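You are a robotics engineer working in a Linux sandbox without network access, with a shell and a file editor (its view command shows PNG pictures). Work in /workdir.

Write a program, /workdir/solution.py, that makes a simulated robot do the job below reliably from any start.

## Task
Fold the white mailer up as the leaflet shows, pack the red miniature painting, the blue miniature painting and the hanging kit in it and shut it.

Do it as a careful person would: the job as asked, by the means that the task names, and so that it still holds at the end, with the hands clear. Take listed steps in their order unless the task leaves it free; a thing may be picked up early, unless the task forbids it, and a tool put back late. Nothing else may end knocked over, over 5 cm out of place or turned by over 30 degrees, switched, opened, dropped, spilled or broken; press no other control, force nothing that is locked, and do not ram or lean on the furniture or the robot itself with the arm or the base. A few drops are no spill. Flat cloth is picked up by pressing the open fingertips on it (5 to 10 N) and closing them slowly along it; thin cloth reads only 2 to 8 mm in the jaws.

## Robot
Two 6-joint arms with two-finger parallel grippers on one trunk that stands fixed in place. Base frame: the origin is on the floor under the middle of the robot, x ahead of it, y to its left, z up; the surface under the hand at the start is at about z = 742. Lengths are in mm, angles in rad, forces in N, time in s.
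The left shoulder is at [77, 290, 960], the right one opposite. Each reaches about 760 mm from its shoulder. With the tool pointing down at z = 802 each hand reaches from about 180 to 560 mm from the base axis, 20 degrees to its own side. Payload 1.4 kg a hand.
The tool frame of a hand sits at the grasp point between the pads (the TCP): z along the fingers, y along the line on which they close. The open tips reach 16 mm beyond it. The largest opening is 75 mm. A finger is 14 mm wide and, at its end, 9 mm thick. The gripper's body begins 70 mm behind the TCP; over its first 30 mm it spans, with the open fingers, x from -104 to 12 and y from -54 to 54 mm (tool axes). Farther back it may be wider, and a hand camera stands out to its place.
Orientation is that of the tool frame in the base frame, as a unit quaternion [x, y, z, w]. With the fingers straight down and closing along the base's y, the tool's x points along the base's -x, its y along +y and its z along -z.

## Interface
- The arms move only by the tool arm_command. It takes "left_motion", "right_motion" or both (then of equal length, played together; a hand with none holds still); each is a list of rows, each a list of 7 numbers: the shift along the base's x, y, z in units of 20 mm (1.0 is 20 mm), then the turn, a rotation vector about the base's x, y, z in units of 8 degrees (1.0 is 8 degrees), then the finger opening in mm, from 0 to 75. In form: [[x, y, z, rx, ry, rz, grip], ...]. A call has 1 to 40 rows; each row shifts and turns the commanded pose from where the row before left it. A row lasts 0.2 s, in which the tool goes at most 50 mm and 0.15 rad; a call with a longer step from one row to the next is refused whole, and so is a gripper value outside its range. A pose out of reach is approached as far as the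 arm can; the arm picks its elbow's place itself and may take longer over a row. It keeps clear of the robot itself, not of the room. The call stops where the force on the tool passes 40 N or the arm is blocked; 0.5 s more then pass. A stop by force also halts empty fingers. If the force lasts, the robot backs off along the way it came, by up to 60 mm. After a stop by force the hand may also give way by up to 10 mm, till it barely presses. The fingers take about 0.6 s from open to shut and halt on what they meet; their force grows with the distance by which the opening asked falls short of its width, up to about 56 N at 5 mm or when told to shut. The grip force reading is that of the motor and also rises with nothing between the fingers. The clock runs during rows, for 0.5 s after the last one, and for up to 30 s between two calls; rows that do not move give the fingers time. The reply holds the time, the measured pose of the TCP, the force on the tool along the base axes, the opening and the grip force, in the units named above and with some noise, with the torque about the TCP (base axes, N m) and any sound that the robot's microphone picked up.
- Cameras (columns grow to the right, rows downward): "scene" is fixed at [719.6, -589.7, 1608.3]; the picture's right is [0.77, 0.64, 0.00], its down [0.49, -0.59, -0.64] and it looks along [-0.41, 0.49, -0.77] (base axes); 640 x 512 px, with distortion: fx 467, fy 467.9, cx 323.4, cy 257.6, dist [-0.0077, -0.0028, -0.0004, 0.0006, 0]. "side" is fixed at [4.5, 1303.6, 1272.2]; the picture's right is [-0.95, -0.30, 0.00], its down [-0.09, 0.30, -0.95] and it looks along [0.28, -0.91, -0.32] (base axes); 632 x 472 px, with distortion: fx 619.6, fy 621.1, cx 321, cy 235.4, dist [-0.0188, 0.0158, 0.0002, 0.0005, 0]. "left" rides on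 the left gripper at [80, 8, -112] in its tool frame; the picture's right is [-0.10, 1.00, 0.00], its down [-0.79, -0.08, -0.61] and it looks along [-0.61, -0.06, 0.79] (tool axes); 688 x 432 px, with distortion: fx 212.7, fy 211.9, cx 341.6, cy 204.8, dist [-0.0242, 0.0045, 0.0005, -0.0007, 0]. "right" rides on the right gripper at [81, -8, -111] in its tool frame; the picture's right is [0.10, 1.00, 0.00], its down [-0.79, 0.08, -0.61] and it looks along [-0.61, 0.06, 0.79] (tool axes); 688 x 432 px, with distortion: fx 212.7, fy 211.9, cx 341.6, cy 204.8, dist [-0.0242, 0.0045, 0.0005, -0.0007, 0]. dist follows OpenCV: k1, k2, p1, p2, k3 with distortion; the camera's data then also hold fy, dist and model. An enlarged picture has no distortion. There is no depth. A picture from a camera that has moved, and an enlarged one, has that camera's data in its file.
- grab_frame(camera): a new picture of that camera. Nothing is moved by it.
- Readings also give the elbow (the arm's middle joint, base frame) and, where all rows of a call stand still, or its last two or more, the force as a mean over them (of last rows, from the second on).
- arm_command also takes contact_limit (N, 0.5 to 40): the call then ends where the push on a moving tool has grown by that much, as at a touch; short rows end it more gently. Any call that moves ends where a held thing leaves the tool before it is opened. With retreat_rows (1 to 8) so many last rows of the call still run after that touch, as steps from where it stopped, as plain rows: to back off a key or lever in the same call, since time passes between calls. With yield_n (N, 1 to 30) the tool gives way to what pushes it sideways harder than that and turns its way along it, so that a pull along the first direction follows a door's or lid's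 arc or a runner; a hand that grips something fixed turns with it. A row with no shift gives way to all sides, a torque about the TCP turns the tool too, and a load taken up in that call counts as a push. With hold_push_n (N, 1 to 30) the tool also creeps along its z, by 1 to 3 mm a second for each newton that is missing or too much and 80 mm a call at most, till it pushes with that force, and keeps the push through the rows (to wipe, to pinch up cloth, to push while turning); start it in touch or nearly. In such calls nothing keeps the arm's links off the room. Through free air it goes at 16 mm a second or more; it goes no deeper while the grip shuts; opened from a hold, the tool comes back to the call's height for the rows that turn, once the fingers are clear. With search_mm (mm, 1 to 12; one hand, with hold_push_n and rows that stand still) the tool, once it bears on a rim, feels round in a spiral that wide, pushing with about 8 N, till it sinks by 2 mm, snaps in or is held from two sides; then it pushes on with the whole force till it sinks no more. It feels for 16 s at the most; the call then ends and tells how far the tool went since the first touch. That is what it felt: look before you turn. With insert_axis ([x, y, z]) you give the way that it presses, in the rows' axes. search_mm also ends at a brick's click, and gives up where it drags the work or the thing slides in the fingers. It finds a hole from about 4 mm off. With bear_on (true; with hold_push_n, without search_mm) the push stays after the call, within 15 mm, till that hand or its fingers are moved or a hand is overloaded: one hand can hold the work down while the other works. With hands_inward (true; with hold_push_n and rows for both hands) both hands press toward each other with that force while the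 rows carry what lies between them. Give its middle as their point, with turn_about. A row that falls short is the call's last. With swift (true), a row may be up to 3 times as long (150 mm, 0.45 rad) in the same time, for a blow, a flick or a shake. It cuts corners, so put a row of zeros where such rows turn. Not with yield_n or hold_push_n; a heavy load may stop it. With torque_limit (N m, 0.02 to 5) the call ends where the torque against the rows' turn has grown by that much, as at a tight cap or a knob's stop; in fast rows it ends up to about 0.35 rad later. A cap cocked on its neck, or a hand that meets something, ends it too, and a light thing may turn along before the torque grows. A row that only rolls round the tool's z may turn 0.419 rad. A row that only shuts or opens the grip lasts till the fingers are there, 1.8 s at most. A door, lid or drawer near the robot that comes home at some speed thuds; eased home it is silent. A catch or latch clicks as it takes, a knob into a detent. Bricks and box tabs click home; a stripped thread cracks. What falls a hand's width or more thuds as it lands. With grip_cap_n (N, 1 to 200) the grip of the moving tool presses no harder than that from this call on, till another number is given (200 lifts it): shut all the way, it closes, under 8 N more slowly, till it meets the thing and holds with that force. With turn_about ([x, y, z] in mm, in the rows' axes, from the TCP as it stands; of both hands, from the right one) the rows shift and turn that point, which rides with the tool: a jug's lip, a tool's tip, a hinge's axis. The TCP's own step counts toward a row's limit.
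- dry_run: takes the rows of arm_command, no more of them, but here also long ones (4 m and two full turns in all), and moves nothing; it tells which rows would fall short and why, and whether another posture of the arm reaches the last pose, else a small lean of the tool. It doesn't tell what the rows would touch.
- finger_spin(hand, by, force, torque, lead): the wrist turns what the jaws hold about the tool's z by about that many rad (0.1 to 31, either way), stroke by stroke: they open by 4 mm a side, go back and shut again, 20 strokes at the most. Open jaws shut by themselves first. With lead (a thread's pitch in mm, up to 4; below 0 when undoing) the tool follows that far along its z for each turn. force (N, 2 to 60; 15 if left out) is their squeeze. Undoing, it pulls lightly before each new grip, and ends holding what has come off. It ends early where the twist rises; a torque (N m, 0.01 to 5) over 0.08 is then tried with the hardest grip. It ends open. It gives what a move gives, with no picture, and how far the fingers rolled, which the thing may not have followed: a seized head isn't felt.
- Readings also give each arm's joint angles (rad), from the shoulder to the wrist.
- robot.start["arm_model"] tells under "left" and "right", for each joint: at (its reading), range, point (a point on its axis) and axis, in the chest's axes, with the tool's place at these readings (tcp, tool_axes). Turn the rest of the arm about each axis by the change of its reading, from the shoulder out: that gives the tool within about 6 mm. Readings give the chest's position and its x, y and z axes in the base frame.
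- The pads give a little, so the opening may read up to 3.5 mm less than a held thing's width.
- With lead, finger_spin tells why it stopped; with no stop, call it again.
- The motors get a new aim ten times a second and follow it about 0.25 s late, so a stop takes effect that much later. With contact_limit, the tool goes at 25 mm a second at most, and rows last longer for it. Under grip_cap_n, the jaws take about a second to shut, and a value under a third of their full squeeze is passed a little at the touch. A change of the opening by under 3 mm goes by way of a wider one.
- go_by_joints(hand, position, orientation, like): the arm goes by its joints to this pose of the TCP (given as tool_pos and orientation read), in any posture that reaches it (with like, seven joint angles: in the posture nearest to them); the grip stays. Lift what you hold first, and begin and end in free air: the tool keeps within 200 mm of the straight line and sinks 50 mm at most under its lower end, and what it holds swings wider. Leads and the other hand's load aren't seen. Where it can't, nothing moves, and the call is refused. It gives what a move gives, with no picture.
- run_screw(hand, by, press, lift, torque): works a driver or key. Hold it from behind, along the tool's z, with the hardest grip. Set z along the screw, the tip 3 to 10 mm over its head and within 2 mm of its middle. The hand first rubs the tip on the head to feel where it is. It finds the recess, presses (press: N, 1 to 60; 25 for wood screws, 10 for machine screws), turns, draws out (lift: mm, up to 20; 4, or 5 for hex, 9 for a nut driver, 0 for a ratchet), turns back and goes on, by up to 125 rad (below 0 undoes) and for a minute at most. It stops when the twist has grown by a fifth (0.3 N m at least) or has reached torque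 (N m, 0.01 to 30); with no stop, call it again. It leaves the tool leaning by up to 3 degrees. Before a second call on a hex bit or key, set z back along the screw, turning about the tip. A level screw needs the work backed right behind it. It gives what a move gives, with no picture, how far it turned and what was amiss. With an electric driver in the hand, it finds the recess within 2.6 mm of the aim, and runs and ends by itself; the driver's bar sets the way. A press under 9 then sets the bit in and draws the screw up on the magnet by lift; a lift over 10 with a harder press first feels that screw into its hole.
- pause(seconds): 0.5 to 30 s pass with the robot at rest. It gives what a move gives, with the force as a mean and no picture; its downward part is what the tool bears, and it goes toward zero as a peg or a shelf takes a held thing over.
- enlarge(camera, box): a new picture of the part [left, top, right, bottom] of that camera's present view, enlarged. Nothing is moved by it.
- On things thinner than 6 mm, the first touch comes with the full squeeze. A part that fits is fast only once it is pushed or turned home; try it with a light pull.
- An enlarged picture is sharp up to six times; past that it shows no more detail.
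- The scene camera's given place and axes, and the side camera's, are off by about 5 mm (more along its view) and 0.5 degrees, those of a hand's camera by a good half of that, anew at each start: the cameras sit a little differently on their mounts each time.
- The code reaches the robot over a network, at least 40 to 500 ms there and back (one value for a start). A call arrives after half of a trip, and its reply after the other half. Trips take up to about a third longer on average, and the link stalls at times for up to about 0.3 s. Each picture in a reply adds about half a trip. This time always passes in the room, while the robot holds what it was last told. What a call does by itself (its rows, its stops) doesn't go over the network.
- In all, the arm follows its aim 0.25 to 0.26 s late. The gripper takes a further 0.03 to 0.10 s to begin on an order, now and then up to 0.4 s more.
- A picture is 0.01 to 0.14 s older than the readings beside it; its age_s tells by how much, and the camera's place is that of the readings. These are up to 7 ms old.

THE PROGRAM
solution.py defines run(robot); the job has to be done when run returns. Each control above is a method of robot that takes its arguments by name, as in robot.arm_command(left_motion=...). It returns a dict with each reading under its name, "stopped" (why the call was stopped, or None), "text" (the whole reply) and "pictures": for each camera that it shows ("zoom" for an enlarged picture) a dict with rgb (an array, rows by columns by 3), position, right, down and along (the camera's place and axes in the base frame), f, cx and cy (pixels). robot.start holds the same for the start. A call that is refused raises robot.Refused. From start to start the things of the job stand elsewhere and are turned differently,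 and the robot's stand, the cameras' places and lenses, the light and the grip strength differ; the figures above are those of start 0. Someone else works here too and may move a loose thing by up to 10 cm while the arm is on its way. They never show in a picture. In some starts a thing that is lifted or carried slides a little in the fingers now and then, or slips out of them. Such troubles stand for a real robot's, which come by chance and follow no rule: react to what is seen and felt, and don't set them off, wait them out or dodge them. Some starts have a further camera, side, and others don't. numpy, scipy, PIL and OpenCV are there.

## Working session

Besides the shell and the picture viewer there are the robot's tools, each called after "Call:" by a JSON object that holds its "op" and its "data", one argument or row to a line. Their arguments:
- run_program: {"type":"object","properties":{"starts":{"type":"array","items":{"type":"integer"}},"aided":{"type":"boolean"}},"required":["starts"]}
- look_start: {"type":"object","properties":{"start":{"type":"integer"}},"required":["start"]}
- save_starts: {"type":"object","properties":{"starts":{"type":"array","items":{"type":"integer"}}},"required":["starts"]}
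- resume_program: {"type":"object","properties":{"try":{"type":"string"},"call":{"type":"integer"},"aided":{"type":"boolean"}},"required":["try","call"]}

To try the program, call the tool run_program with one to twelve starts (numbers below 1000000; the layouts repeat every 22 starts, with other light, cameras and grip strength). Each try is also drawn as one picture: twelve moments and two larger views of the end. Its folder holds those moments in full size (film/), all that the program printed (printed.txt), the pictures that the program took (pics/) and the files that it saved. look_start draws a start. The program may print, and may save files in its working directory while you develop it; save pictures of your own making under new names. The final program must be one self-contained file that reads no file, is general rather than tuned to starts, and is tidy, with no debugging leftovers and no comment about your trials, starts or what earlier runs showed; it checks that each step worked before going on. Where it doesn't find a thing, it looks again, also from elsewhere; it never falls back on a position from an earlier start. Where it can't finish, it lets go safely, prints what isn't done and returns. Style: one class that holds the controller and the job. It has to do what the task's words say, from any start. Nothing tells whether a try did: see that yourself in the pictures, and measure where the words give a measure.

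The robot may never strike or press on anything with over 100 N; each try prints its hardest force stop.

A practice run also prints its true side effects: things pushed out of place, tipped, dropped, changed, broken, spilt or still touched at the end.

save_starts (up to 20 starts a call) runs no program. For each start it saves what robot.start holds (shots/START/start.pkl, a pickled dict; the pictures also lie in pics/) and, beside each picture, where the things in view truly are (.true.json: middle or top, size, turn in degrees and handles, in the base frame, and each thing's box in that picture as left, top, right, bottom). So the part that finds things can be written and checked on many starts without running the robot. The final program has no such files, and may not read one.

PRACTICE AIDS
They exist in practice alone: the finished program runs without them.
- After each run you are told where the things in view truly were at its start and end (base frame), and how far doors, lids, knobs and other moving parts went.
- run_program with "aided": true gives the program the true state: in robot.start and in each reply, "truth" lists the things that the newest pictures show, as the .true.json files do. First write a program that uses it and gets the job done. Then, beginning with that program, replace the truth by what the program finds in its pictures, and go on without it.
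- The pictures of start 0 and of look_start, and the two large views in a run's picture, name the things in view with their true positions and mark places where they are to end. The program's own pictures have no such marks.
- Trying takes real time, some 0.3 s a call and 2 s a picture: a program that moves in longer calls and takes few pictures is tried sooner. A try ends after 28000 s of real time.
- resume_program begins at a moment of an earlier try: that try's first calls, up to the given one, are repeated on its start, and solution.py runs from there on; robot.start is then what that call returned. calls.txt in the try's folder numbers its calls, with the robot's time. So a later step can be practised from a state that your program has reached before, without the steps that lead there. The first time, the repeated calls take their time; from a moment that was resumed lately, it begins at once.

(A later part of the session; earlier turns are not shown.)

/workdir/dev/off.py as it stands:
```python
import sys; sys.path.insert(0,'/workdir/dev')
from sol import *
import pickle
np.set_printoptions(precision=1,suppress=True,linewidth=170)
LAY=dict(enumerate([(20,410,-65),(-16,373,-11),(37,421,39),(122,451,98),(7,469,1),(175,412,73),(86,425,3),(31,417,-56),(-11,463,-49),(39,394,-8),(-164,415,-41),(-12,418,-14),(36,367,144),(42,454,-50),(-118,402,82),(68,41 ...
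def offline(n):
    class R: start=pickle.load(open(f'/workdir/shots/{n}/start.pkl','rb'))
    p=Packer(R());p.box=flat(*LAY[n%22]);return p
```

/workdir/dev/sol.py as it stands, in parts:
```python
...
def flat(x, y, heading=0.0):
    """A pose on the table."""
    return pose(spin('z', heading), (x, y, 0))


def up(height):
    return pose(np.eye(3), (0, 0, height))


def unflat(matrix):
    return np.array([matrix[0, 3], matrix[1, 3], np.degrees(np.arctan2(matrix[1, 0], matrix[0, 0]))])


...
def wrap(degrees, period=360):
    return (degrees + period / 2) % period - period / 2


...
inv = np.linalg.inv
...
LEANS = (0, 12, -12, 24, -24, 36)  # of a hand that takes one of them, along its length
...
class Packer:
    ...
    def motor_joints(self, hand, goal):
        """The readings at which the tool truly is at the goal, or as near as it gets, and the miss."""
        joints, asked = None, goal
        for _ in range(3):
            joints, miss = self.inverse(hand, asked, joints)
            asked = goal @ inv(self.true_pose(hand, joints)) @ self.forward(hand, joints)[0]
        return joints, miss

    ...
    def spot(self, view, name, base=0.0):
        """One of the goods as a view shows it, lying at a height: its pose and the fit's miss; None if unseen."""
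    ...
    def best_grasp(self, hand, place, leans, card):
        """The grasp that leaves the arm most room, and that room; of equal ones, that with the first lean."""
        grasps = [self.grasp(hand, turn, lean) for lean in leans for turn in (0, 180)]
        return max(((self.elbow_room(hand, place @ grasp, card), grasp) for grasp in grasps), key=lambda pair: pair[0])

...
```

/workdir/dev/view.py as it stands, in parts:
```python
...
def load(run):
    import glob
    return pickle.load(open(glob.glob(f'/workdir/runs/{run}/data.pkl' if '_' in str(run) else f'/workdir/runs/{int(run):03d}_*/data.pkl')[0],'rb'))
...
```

```bash
cd /workdir; for s in 154 161 166; do echo "== $s"; grep -E "layout|>>>|drag|Stopped|plan|Trace|Error|look" runs/101_start$s/log.txt | cut -c1-170 | tail -22; done; echo == 159; tail -14 runs/101_start159/log.txt | cut -c1-220
```

```text
== 154
    #54 look | dM [ 0.9  0.6 -0.8] 
    #56 look | dM [ 0.9 -0.4  0.1] 
  >>> TURNED [  30.9  419.8 -105.6]
   plan 37.76 [('left', 1, 5, 0), (55, 0, 0)] (0, 0, np.float64(-22.807121064970985))
    #58 look F=50 | dM [ 1.  -0.4 -0.3] 
   drag ('left', 30, 0) 10 32
    #60 look F=50 | dM [ 0.7  0.4 -0.9] 
   drag ('left', 30, 0) 2 24
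    #62 look F=50 | dM [ 0.9  0.6 -0.2] 
   drag ('left', 30, 0) 2 24
    #64 look F=50 | dM [ 0.8  0.  -0.8] 
   drag ('left', 30, 0) 3 25
    #66 look F=50 | dM [ 0.7  1.3 -0. ] 
   drag ('left', 30, 0) 2 24
    #68 look F=50 | dM [ 0.6  0.3 -0.8] 
   drag ('left', 30, 0) 2 24
    #70 look F=50 | dM [ 0.3  1.  -0.4] 
   drag ('left', 30, 0) 2 24
    #72 look F=50 | dM [ 0.5  0.9 -0.2] 
   drag ('left', 30, 0) 2 24
    #74 look F=50 | dM [ 0.6  0.8 -0.2] 
Stopped: the mailer could not be turned. Not done: standing the front and back walls up, folding the side walls, packing, folding the wings and the flap, shutting the lid
== 161
    #53 look | dM [-0.6  0.4  0.7] 
    #55 look | dM [-0.8  0.3  0.1] 
  >>> TURNED [  31.1  423.8 -125.4]
   plan 33.12 [('left', 1, 20, 0), (55, 0, 0)] (0, 0, np.float64(-20.247459779985146))
    #57 look F=53 | dM [-0.1  0.3  0.4] 
   drag ('left', 30, 0) 7 29
    #59 look F=53 | dM [-1.3 -1.1  0.7] 
   drag ('left', 30, 0) 2 24
    #61 look F=53 | dM [-1.3 -0.3  0.5] 
   drag ('left', 30, 0) 2 24
    #63 look F=53 | dM [-1.3 -0.6 -0.1] 
   drag ('left', 30, 0) 2 24
    #65 look F=53 | dM [-1.9 -0.6  0.2] 
   drag ('left', 30, 0) 3 25
    #67 look F=53 | dM [-1.3 -1.1  0. ] 
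   drag ('left', 30, 0) 2 24
    #69 look F=53 | dM [-0.9 -0.4  0.8] 
   drag ('left', 30, 0) 2 24
    #71 look F=53 | dM [-2.  -0.2  0.1] 
   drag ('left', 30, 0) 2 24
    #73 look F=53 | dM [-0.9 -0.7 -0.1] 
Stopped: the mailer could not be turned. Not done: standing the front and back walls up, folding the side walls, packing, folding the wings and the flap, shutting the lid
== 166
    #50 look | dM [1.  0.5 0.5] 
    #52 look | dM [1.2 0.6 0.7] 
    #54 look | dM [ 1.5  0.2 -0.1] 
    #56 look | dM [1.3 0.2 0.8] 
    #58 look | dM [0.4 0.1 0.1] 
    #60 look | dM [ 1.1 -0.  -0.2] 
  >>> TURNED [  30.4  415.5 -165.9]
    #62 look | dM [1.2 0.4 0.6] 
    #64 look | dM [ 2.1 -0.1  0.2] 
    #66 look | dM [ 1.  -0.   0.1] 
   plan 32.03 [('left', 1, 20, 0), (55, 25, 0)] (0, 0, np.float64(-22.58612310214871))
    #68 look F=53? | dM [ 1.1 -0.6  0.5] 
   drag ('left', 30, 0) 6 28
    #70 look F=54 | dM [-0.2 -0.6  0.4] 
   drag ('left', 30, 0) 2 24
    #72 look F=54 | dM [-0.  -1.3  0.2] 
   drag ('left', 30, 0) 2 24
    #74 look F=54 | dM [-0.3 -1.   0.5] 
   drag ('left', 30, 0) 2 24
    #76 look F=54 | dM [-0.4 -0.3  0.7] 
   drag ('left', 30, 0) 2 24
Stopped: a place is out of reach of the left hand. Not done: standing the front and back walls up, folding the side walls, packing, folding the wings and the flap, shutti
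== 159
layout 5 ('pack', 1, -0.5)
   calibrated 2 [0.6 0.5] [175.4 418.5  72.8]
   leaflet (array([-334.2,  657.4,  -13. ]), array([ 93.2, 347.9,   0. ])) 0
   calibrated 17 [1.4 2.  1.6 3.1 1.2 0.9 1.4 2.1 1.8 2.5 1.2 1.5 1.6 2.1 1.6 1.4 2.3] [164.1 416.5  74.7]
   brink 232.5
   spotted red miniature painting [-279.7  317.3   72.9] 0.61 15.0
   parking 15
   spotted blue miniature painting [-291.3  492.4  139.9] 1.01 15.0
Stopped: a place is out of reach of the left hand. Not done: finding the things, lifting the front wall, standing the front and back walls up, folding the side walls, packing, folding the wings and the flap, shutting the
   !! 64 None ['right hand out of reach, approached as far as the arm can: row 10 (row 10: joint 4 at its end (1 is at the shoulder); short by 4.0 mm and 0.0 rad)']
```

```bash
cd /workdir; for s in 156 160 162 163 164 167; do echo "== $s"; grep -n -A14 ">>>" runs/101_start$s/log.txt | cut -c1-230; tail -2 runs/101_start$s/log.txt | cut -c1-200; done
```

```text
== 156
8:  >>> DROP
9-   spotted blue miniature painting [-329.5  434.6   32.9] 1.04 15.0
10-   parking 15
11-   spotted hanging kit [301.6 405.1 153.5] 0.69 15.0
12-   parking 15
13-    #42 look | dM [ 0.7 -0.4 -0.1] 
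14-== get_ready call 98 t=233.8
15-   plan 44.45 [('right', 1, -20, 0), (40, 0, 0)] (0, 0, np.float64(-19.812619996162628))
16-    #42 flicked F=14 | dM [ 1.9  1.1 -0.1] 
17-    #42 stroked F=109 | dM [1.8 2.5 0.9] 
18-    #44 look F=50 rfe=-2 | dM [ 0.8 -0.2 -0.4] 
19-== raise_front call 119 t=301.4
20-   drag ('right', 30, 0) 13 13
21-    #45 look F=69 rfe=-2 | dM [-0.5  2.3 -0. ] tilt1
22-    #45 rolled F=3 B=102 rfe=-1 | dM [-0.5 67.6 -0.4] tilt102
== shut call 500 t=1344.4
The mailer is folded, packed and shut.
== 160
118:  >>> DROP
119-    #88 above F=87 lfe=90? rfe=90 li=86? lt=94 lo=90? ro=90 B=87 rt=90 lbe=90? rbe=90 ri=89 L=-1 | dM [ 0.9 -1.2  0.2] 
120-    #91 look F=87? lfe=90 rfe=90 li=86 lt=94 lo=90 ro=90 B=87? rt=90 lbe=90 rbe=90? ri=89 L=-1? | dM [ 0.3 -1.7  0.2] 
121-   inside hanging kit (array([ 4.5, 11.9,  1.3]), np.float64(0.7316376943316834))
122-== pack_all call 411 t=1205.0
123-    #92 look F=87 lfe=90 rfe=90 li=86 lt=94 lo=90 ro=90? B=87 rt=90? lbe=90 rbe=90? ri=89 | dM [0.1 0.1 0.5] 
124-    #92 wing creased F=87 lfe=90 rfe=90? li=86 lt=94 lo=90 ro=90? B=87 rt=90 lbe=90 rbe=90? ri=89? rw=22 | dM [ 1.1 -0.9  0.5] 
125-    #92 wing swept F=87 lfe=90 rfe=90? li=86 lt=94 lo=90 ro=90? B=87? rt=90 lbe=90 rbe=90 ri=89? L=-3 rw=143 | dM [ 1.1 -0.9  0.5] 
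126-    #92 wing over F=87 lfe=90 rfe=90? li=86 lt=94 lo=90 ro=90? B=87? rt=90 lbe=90 rbe=90 ri=89? L=1 rw=172 T=1 | dM [ 1.1 -0.9  0.5] 
127-    #92 wing set F=87 lfe=90 rfe=90? li=86 lt=94 lo=90 ro=90 B=87 rt=90 lbe=90 rbe=90 ri=89? L=1? rw=102 T=1? | dM [ 1.1 -0.9  0.5] 
128-    #93 look F=87 lfe=90 rfe=90 li=86 lt=94 lo=90 ro=90? B=87 rt=90? lbe=90 rbe=90? ri=89 L=1 rw=102? T=1? | dM [ 0.4 -1.1  0.2] 
129-    #95 look F=87? lfe=90 rfe=90? li=86 lt=94 lo=90 ro=90 B=87? rt=90 lbe=90 rbe=90 ri=89 L=1? rw=102 T=1? | dM [ 1.7 -0.3 -0.6] 
130-== right wing call 440 t=1277.6
131-    #95 wing creased F=88 lfe=90? rfe=90 li=86? lt=94 lo=90? ro=90 B=88 rt=90 lbe=90? rbe=90 ri=89 L=-1 rw=102 lw=22 T=1? | dM [0.7 0.7 0.4] tilt1
132-    #95 wing swept F=87 lfe=90? rfe=90 li=86? lt=94 lo=90? ro=90 B=88? rt=90 lbe=90 rbe=90 ri=89 L=-2 rw=102? lw=144 T=1 | dM [1.7 1.7 0.4] 
== shut call 497 t=1448.6
The mailer is folded, packed and shut.
== 162
107:  >>> DROP
108-    #68 above lfe=90 F=87 ri=92? rt=88 rfe=90? ro=90? rbe=90? lo=90 lt=94 li=86 B=87 lbe=90 | dM [ 0.9  2.1 -0. ] 
109-    #71 look lfe=90 F=87? ri=92 rt=88 rfe=90 ro=90 rbe=90? lo=90 lt=94 li=86 B=87? lbe=90 | dM [0.8 0.9 0.5] 
110-   inside red miniature painting None
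111-   spotted red miniature painting [-165.8  401.8    0.6] 0.63 8.92
112-    #75 above lfe=90 F=87 ri=92 rt=88? rfe=90 ro=90 rbe=90? lo=90 lt=94 li=86 B=87 lbe=90 | dM [132.9  14.7   7.5] tilt87
113-    #75 laid lfe=90 F=87 ri=92? rt=88? rfe=90 ro=90 rbe=90? lo=90 lt=93 li=86 B=90 lbe=90 | dM [144.   22.6   5.5] tilt90
114-   SEEN L20 ev-73 s0.13 [-46.  68. -14.] B90:-47
115-   SEEN L20 ev-183 s0.18 [-34.  56.  -1.] B90:-51
116-   SEEN L20 ev-273 s0.16 [-37.  57.  -1.] B90:-27
117-Stopped: the mailer is not to be seen. Not done: packing, folding the wings and the flap, shutting the lid.
118-   !! 377 None ['left hand out of reach, approached as far as the arm can: row 11 (row 11: joint 4 at its end (1 is at the shoulder); short by 11.0 mm and 0.0 rad)', 'right hand out of reach, approached as far as the arm can: 
Stopped: the mailer is not to be seen. Not done: packing, folding the wings and the flap, shutting the lid.
   !! 377 None ['left hand out of reach, approached as far as the arm can: row 11 (row 11: joint 4 at its end (1 is at the shoulder); short by 11.0 mm and 0.0 rad)', 'right hand out of reach, approach
== 163
14:  >>> MOVED
15-   plan 24.23 [('left', -1, -20, 180), (55, 0, 0)] (0, 0, np.float64(-18.974079831795912))
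16-    #42 flicked | dM [ 60.2 -75.3  -0.1] 
17-    #42 stroked | dM [ 60.2 -75.3  -0.1] 
18-    #44 look | dM [ 0.2  0.  -0. ] 
19-   plan 32.56 [('left', -1, -8, 180), (55, -20, 45)] (0, 0, -24)
20-    #44 flicked F=16 | dM [-0.8 -0.1 -0. ] 
21-    #44 stroked F=110 | dM [-2.2  2.7 -3. ] 
22-    #46 look F=55 | dM [-0.6 -0.3 -0.3] 
23-== raise_front call 136 t=379.4
24-   drag ('right', 15, 180) 14 21
25-    #48 look F=55 | dM [-1.3  1.2  0.5] 
26-   drag ('right', 30, 0) 10 10
27-    #49 look F=69 | dM [ 1.   2.2 -0.2] tilt1
28-    #49 rolled F=4 B=101 | dM [ 1.4 68.1 -1. ] tilt101
== shut call 506 t=1420.5
The mailer is folded, packed and shut.
== 164
129:  >>> MOVED
130-    #83 above ri=86? rt=94 ro=90? rfe=90? rbe=90? lfe=90 F=85 B=90 lo=90 lt=90 li=90 lbe=90 | dM [70.6 45.4  0.3] 
131-    #83 laid ri=86? rt=94 ro=90? rfe=90? rbe=90? lfe=90 F=86 B=90 lo=90 lt=94 li=86 lbe=90 | dM [70.6 45.4  0.3] 
132-    #86 look ri=86 rt=94 ro=90 rfe=90 rbe=90? lfe=90 F=91? B=90? lo=90 lt=93 li=86 lbe=90 | dM [ 0.3 -0.   0.6] 
133-   inside blue miniature painting (array([-25.7, -32.4,  -0.5]), np.float64(10.440609620621732))
134-   spotted hanging kit [535.8 319.7 109.3] 0.74 15.0
135-    #90 above ri=86 rt=94 ro=90 rfe=90? rbe=90 lfe=90? F=91 B=90 lo=90? lt=93 li=86 lbe=90? | dM [ 0.3 -0.   0.6] 
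136-    #90 laid ri=86 rt=94 ro=90 rfe=90 rbe=90 lfe=90? F=91 B=90 lo=90? lt=93 li=86 lbe=90 L=-6 | dM [ 0.3 -0.   0.6] 
137-    #93 look ri=86 rt=94 ro=90 rfe=90 rbe=90? lfe=90 F=91? B=90? lo=90 lt=93 li=86 lbe=90 L=-2? T=-1? | dM [-0.6 -0.8  0.7] 
138-   inside hanging kit (array([ 2.6, 13.3, -3.2]), np.float64(2.7439034699802933))
139-== pack_all call 432 t=1209.9
140-    #94 look ri=86 rt=94? ro=90? rfe=90 rbe=90? lfe=90 F=90 B=90 lo=90 lt=93 li=86 lbe=90 T=-1? | dM [2.4 2.  0.8] tilt3
141-    #94 wing creased ri=86? rt=94 ro=90? rfe=90? rbe=90? lfe=90 rw=22 F=90 B=90 lo=90 lt=93 li=86 lbe=90 L=-1 T=-1? | dM [ 3.4  1.  -0.2] tilt4
142-    #94 wing swept ri=86? rt=94 ro=90? rfe=90? rbe=90 lfe=90 rw=153 F=90 B=90? lo=90 lt=93 li=86 lbe=90 L=-2 T=-1 | dM [2.4 1.  0.8] tilt3
143-    #94 wing over ri=86? rt=94 ro=90? rfe=90? rbe=90 lfe=90 rw=172 F=89 B=90? lo=90 lt=93 li=86 lbe=90 T=-3 | dM [1.4 2.1 0.8] tilt1
== shut call 521 t=1446.3
The mailer is folded, packed and shut.
== 167
79:  >>> MOVED
80-    #63 look rfe=93 rbe=99? F=86? lfe=90 B=87? lo=90 T=-1? lt=91 li=88 lbe=90 | dM [ 0.5 -0.6  0.5] 
81-== right ears call 292 t=891.5
82-    #63 down rt=6 ri=6 ro=12 rfe=93? rbe=99? F=87 lfe=90 B=87 lo=90 T=-1? lt=91 li=88 lbe=90 | dM [-2.4  2.5  0.5] 
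83-    #63 up rt=5 ri=5 ro=86 rfe=93 rbe=99 F=87 lfe=90 B=87? lo=90 T=-1? lt=91 li=88 lbe=90? | dM [-2.4  2.5  0.5] 
84-    #63 side 15 rt=13 ri=10 ro=90 rfe=93 rbe=99 F=87 lfe=90 B=87? lo=90 T=-1? lt=91 li=88 lbe=90? | dM [-2.4  2.5  0.5] 
85-    #63 side 32 rt=34 ri=13 ro=90 rfe=93 rbe=99 F=87 lfe=90 B=87? lo=90 T=-1? lt=91 li=88 lbe=90? | dM [-2.4  2.5  0.5] 
86-    #63 side 55 rt=53 ri=13 ro=90 rfe=93 rbe=99 F=87 lfe=90 B=87? lo=90 T=-1? lt=91 li=88 lbe=90? | dM [-2.4  2.5  0.5] 
87-    #63 side 80 rt=80 ri=10 ro=90 rfe=93 rbe=99 F=87 lfe=90 B=87? lo=90 T=-1? lt=91 li=88 lbe=90? | dM [-2.4  2.5  0.5] 
88-    #63 side 100 rt=99 ri=10 ro=90 rfe=93 rbe=94 F=87 lfe=90 B=87? lo=90 T=-1? lt=91 li=88 lbe=90? | dM [-2.4  2.5 -0.5] 
89-    #63 side 118 rt=99 ri=53 ro=90 rfe=93 rbe=93 F=87 lfe=90 B=87? lo=90 T=-1? lt=91 li=88 lbe=90 | dM [-2.4  2.5 -0.5] 
90-    #63 side 137 rt=99 ri=62 ro=90 rfe=92 rbe=92 F=87 lfe=90 B=87? lo=90 T=-1? lt=91 li=88 lbe=90 | dM [-2.4  2.5 -0.5] 
91-    #63 side 157 rt=98 ri=64 ro=89 rfe=89 rbe=89 F=87 lfe=90 B=87? lo=90 T=-1? lt=91 li=88 lbe=90 | dM [-1.4  2.4 -0.5] 
92-    #63 squeezed rt=90 ri=74 ro=90 rfe=94 rbe=93 F=87 lfe=90 B=87? lo=90 T=-1? lt=91 li=88 lbe=90 | dM [-0.4  2.4 -0.5] 
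93-    #63 stroked rt=80 ri=88 ro=90 rfe=94 rbe=93 F=87 lfe=90 B=87? lo=90 T=-1? lt=91 li=88 lbe=90 | dM [-0.4  1.4 -0.5] 
== shut call 475 t=1295.8
The mailer is folded, packed and shut.
```

```bash
cd /workdir/dev; cat > t42.py <<'E'
from off import *
from view import load
D=load('101_start159');p=offline(5);p.errors=D['errors'];p.box=flat(164.1,416.5,74.7)
P=D['pics'];name='blue miniature painting'
for i in range(len(P)-6,len(P)):
    v=dict(P[i]);v['colour']=v['rgb'].astype(np.float32)
    f=p.spot(v,name);print(i,v['camera'],f and (unflat(f[0]),round(f[1],1)))
card=p.card({})
for i in range(len(P)-4,len(P)-1):
    v=dict(P[i]);v['colour']=v['rgb'].astype(np.float32)
    f=p.spot(v,name)
    if not f: continue
    room,g=p.best_grasp('left',f[0],LEANS,card)
    x,y,t=unflat(inv(f[0])@flat(-291.3,492.4,139.9));goal=f[0]@flat(x,y,wrap(t,180))@g
    print(i,room,(x,y,wrap(t,180)),[ (p.motor_joints('left',goal@up(-b))[0].round(2),round(p.motor_joints('left',goal@up(-b))[1])) for b in (0,32,80)])
print(p.chain['left']['range'])
E
OMP_NUM_THREADS=1 python3 t42.py; tail -8 ../runs/101_start159/calls.txt
```

```text
28 scene (array([-280.1,  492.1,  -28.5]), np.float64(2.9))
29 left (array([-276.2,  481.4,   84.6]), np.float64(7.3))
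30 left (array([-291.1,  490.1,  137.3]), np.float64(4.0))
31 right (array([-294.8,  487.6,  147.1]), np.float64(4.5))
32 scene (array([-279.9,  492.2,  -28.2]), np.float64(2.8))
33 left (array([-291. ,  492. ,  139.9]), np.float64(1.4))
30 15.0 (np.float64(1.7440092592024712), np.float64(-1.5346646166326252), np.float64(2.5977352030410827)) [(array([-0. ,  0.9,  1.3,  0.8,  1.5,  0.8]), 0), (array([-0. ,  0.9,  1.3,  0.9,  1.5,  0.8]), 0), (array([-0. ,  0.8,  1.2,  1.1,  1.5,  0.8]), 0)]
31 15.0 (np.float64(-0.3774226244533452), np.float64(-5.951573417446866), np.float64(-7.248090436076993)) [(array([-0. ,  0.9,  1.3,  0.8,  1.5,  0.8]), 0), (array([-0. ,  0.9,  1.3,  0.9,  1.5,  0.8]), 0), (array([-0. ,  0.8,  1.2,  1.1,  1.5,  0.8]), 0)]
32 15.0 (np.float64(-10.146265108519515), np.float64(-5.194121755262586), np.float64(-11.851984930460617)) [(array([-0. ,  0.9,  1.3,  0.8,  1.5,  0.8]), 0), (array([-0. ,  0.9,  1.3,  0.9,  1.5,  0.8]), 0), (array([-0. ,  0.8,  1.2,  1.1,  1.5,  0.8]), 0)]
[[-2.6  3. ]
 [-1.5  2.1]
 [ 0.   3.1]
 [-1.5  1.5]
 [ 0.   3.1]
 [-2.1  2.1]]
60 161.7 s grab_frame
61 164.8 s go_by_joints
62 169.2 s arm_command
63 169.3 s grab_frame
64 172.2 s arm_command
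65 173.1 s go_by_joints
66 173.9 s go_by_joints
67 178.4 s arm_command
```

```bash
cd /workdir/dev; python3 view.py 101_start162 69,70,71,72,73,74,75,76 4 480; grep -n -E "drag|TURNED|plan" ../runs/101_start157/log.txt | cut -c1-120
```

```text
28:  >>> TURNED [ 31.7 417.6 166.2]
31:   plan 21.9 [('right', -1, 20, 0), (55, 25, 0)] (0, 0, np.float64(-12.935626481539954))
36:   drag ('right', 30, 0) 14 14
47:   drag ('right', 0, 0) 16 20
49:   drag ('right', 0, 180) 7 7
```

View /tmp/v.png

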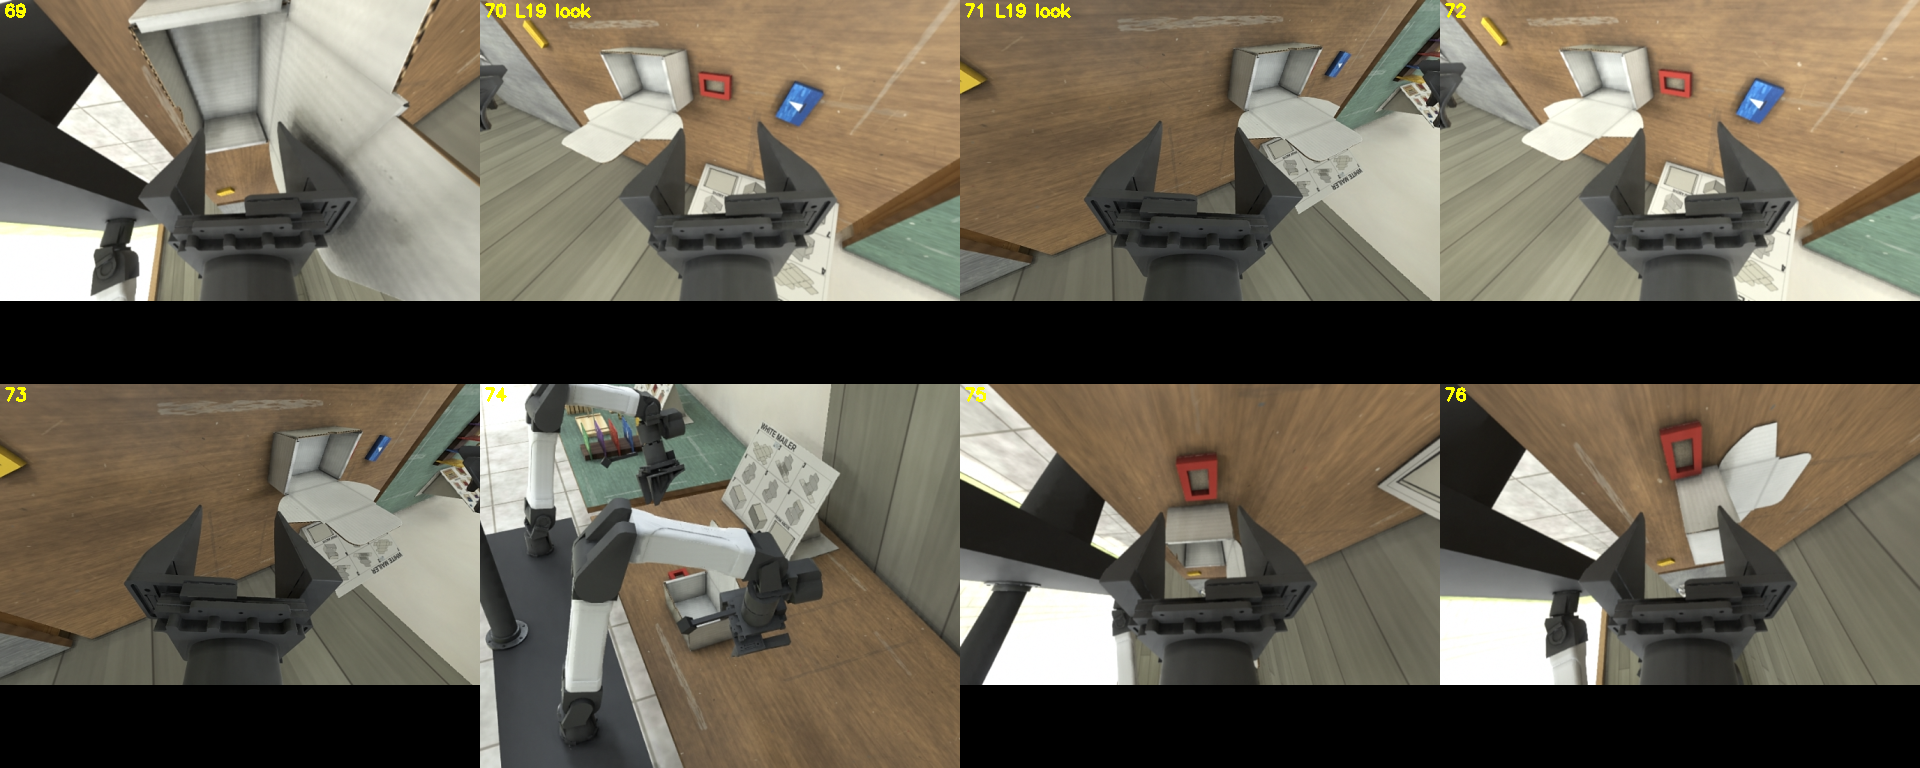

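```bash
cd /workdir; ls -la; ls -la src dev | head -150; wc -l src/*.py
```

```text
total 48
drwxr-xr-x   8 agent agent 4096 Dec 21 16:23 .
drwxr-xr-x  22 root  root  4096 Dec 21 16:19 ..
drwxr-xr-x   3 agent agent 4096 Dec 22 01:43 dev
drwxr-xr-x   2 agent agent 4096 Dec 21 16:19 pics
drwxr-xr-x 184 agent agent 4096 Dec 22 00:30 runs
drwxr-xr-x  42 agent agent 4096 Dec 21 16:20 shots
-rw-r--r--   1 agent agent 2258 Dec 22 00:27 solution.py
drwxr-xr-x   2 agent agent 4096 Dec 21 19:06 src
drwxr-xr-x   3 agent agent 4096 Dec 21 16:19 start0
-rw-r--r--   1 agent agent 1006 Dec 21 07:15 summ.py
-rwxr-xr-x   1 agent agent  469 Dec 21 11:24 v
-rwxr-xr-x   1 agent agent  318 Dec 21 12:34 w
dev:
total 6264
drwxr-xr-x 3 agent agent    4096 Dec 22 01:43 .
drwxr-xr-x 8 agent agent    4096 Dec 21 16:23 ..
drwxr-xr-x 2 agent agent    4096 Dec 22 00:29 __pycache__
-rw-r--r-- 1 agent agent     926 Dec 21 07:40 cal33.pkl
-rw-r--r-- 1 agent agent     926 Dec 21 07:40 cal37.pkl
-rw-r--r-- 1 agent agent    3467 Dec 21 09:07 card.py
-rw-r--r-- 1 agent agent     942 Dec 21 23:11 col.py
-rw-r--r-- 1 agent agent    1221 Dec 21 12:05 dp.py
-rw-r--r-- 1 agent agent 5965195 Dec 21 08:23 dry.pkl
-rw-r--r-- 1 agent agent    2373 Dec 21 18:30 dry.py
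-rw-r--r-- 1 agent agent    2506 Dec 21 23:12 e1.py
-rw-r--r-- 1 agent agent    1278 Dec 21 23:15 e2.py
-rw-r--r-- 1 agent agent     876 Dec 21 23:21 e3.py
-rw-r--r-- 1 agent agent    2248 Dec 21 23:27 e4.py
-rw-r--r-- 1 agent agent     605 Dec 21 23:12 ed.py
-rw-r--r-- 1 agent agent    1621 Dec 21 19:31 ev.py
-rw-r--r-- 1 agent agent    1422 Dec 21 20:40 ev2.py
-rw-r--r-- 1 agent agent    2065 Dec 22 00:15 final.py
-rw-r--r-- 1 agent agent    2812 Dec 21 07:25 geo.py
-rw-r--r-- 1 agent agent    7004 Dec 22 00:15 h.py
-rw-r--r-- 1 agent agent    1630 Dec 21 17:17 lg.py
-rw-r--r-- 1 agent agent    5030 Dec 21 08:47 lib.py
-rw-r--r-- 1 agent agent     941 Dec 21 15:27 lidlog.py
-rw-r--r-- 1 agent agent     131 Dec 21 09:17 mk.py
-rw-r--r-- 1 agent agent    1620 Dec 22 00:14 ns.py
-rw-r--r-- 1 agent agent     584 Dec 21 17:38 off.py
-rw-r--r-- 1 agent agent     714 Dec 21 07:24 outl.py
-rw-r--r-- 1 agent agent    1897 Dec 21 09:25 pl.py
-rw-r--r-- 1 agent agent     992 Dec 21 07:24 rect.py
-rw-r--r-- 1 agent agent    6172 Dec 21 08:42 rig.py
-rw-r--r-- 1 agent agent    1929 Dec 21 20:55 sm.py
-rw-r--r-- 1 agent agent   97317 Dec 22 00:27 sol.py
-rw-r--r-- 1 agent agent     901 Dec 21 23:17 t1.py
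-rw-r--r-- 1 agent agent     758 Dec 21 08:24 t10.py
-rw-r--r-- 1 agent agent     686 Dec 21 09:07 t11.py
-rw-r--r-- 1 agent agent     967 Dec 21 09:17 t12.py
-rw-r--r-- 1 agent agent    1716 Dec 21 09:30 t13.py
-rw-r--r-- 1 agent agent     755 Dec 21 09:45 t14.py
-rw-r--r-- 1 agent agent    1077 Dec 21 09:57 t15.py
-rw-r--r-- 1 agent agent    1262 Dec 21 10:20 t16.py
-rw-r--r-- 1 agent agent     885 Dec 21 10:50 t17.py
-rw-r--r-- 1 agent agent     530 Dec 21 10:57 t18.py
-rw-r--r-- 1 agent agent     510 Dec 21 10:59 t19.py
-rw-r--r-- 1 agent agent     688 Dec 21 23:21 t2.py
-rw-r--r-- 1 agent agent    1225 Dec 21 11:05 t20.py
-rw-r--r-- 1 agent agent     675 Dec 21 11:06 t21.py
-rw-r--r-- 1 agent agent     242 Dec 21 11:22 t22.py
-rw-r--r-- 1 agent agent     762 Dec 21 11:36 t23.py
-rw-r--r-- 1 agent agent     821 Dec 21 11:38 t24.py
-rw-r--r-- 1 agent agent     844 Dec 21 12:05 t25.py
-rw-r--r-- 1 agent agent    1034 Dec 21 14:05 t26.py
-rw-r--r-- 1 agent agent    1439 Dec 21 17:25 t27.py
-rw-r--r-- 1 agent agent    1017 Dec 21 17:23 t28.py
-rw-r--r-- 1 agent agent     222 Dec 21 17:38 t29.py
-rw-r--r-- 1 agent agent    1500 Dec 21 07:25 t3.py
-rw-r--r-- 1 agent agent     743 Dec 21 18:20 t30.py
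-rw-r--r-- 1 agent agent    2362 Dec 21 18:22 t31.py
-rw-r--r-- 1 agent agent    1671 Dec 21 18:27 t32.py
-rw-r--r-- 1 agent agent     440 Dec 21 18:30 t33.py
-rw-r--r-- 1 agent agent     916 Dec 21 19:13 t34.py
-rw-r--r-- 1 agent agent     713 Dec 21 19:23 t35.py
-rw-r--r-- 1 agent agent     840 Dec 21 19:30 t36.py
-rw-r--r-- 1 agent agent     563 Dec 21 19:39 t37.py
-rw-r--r-- 1 agent agent     474 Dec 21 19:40 t38.py
-rw-r--r-- 1 agent agent     815 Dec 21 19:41 t39.py
-rw-r--r-- 1 agent agent     794 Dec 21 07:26 t4.py
-rw-r--r-- 1 agent agent     631 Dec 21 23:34 t40.py
-rw-r--r-- 1 agent agent     571 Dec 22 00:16 t41.py
-rw-r--r-- 1 agent agent     807 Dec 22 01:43 t42.py
-rw-r--r-- 1 agent agent     998 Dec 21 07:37 t5.py
-rw-r--r-- 1 agent agent    1970 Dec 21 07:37 t6.py
-rw-r--r-- 1 agent agent    1043 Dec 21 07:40 t7.py
-rw-r--r-- 1 agent agent     767 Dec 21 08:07 t8.py
-rw-r--r-- 1 agent agent     804 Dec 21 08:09 t9.py
-rw-r--r-- 1 agent agent     888 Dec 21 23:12 tb.py
-rw-r--r-- 1 agent agent    1185 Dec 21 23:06 te.py
-rw-r--r-- 1 agent agent    1353 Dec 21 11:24 view.py
-rw-r--r-- 1 agent agent    1550 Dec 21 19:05 vis.py
-rw-r--r-- 1 agent agent     133 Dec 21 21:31 wrapper.py
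-rw-r--r-- 1 agent agent    2258 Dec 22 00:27 x101.py
-rw-r--r-- 1 agent agent    1741 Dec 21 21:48 x93.py
-rw-r--r-- 1 agent agent    1721 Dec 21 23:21 x96.py
-rw-r--r-- 1 agent agent    1696 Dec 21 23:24 x98.py
-rw-r--r-- 1 agent agent     534 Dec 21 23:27 x99.py

src:
total 116
drwxr-xr-x 2 agent agent  4096 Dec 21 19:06 .
drwxr-xr-x 8 agent agent  4096 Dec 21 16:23 ..
-rw-r--r-- 1 agent agent  6318 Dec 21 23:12 a_head.py
-rw-r--r-- 1 agent agent 16894 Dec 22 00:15 b_ctl.py
-rw-r--r-- 1 agent agent 20138 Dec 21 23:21 c_eye.py
-rw-r--r-- 1 agent agent  6622 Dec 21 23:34 d_cal.py
-rw-r--r-- 1 agent agent 29777 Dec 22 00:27 e_fold.py
-rw-r--r-- 1 agent agent  7965 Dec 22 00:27 e_goods.py
-rw-r--r-- 1 agent agent  7800 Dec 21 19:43 f_lid.py
-rw-r--r-- 1 agent agent  1803 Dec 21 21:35 g_job.py
  148 src/a_head.py
  302 src/b_ctl.py
  335 src/c_eye.py
  116 src/d_cal.py
  518 src/e_fold.py
  154 src/e_goods.py
  141 src/f_lid.py
   47 src/g_job.py
 1761 total
```

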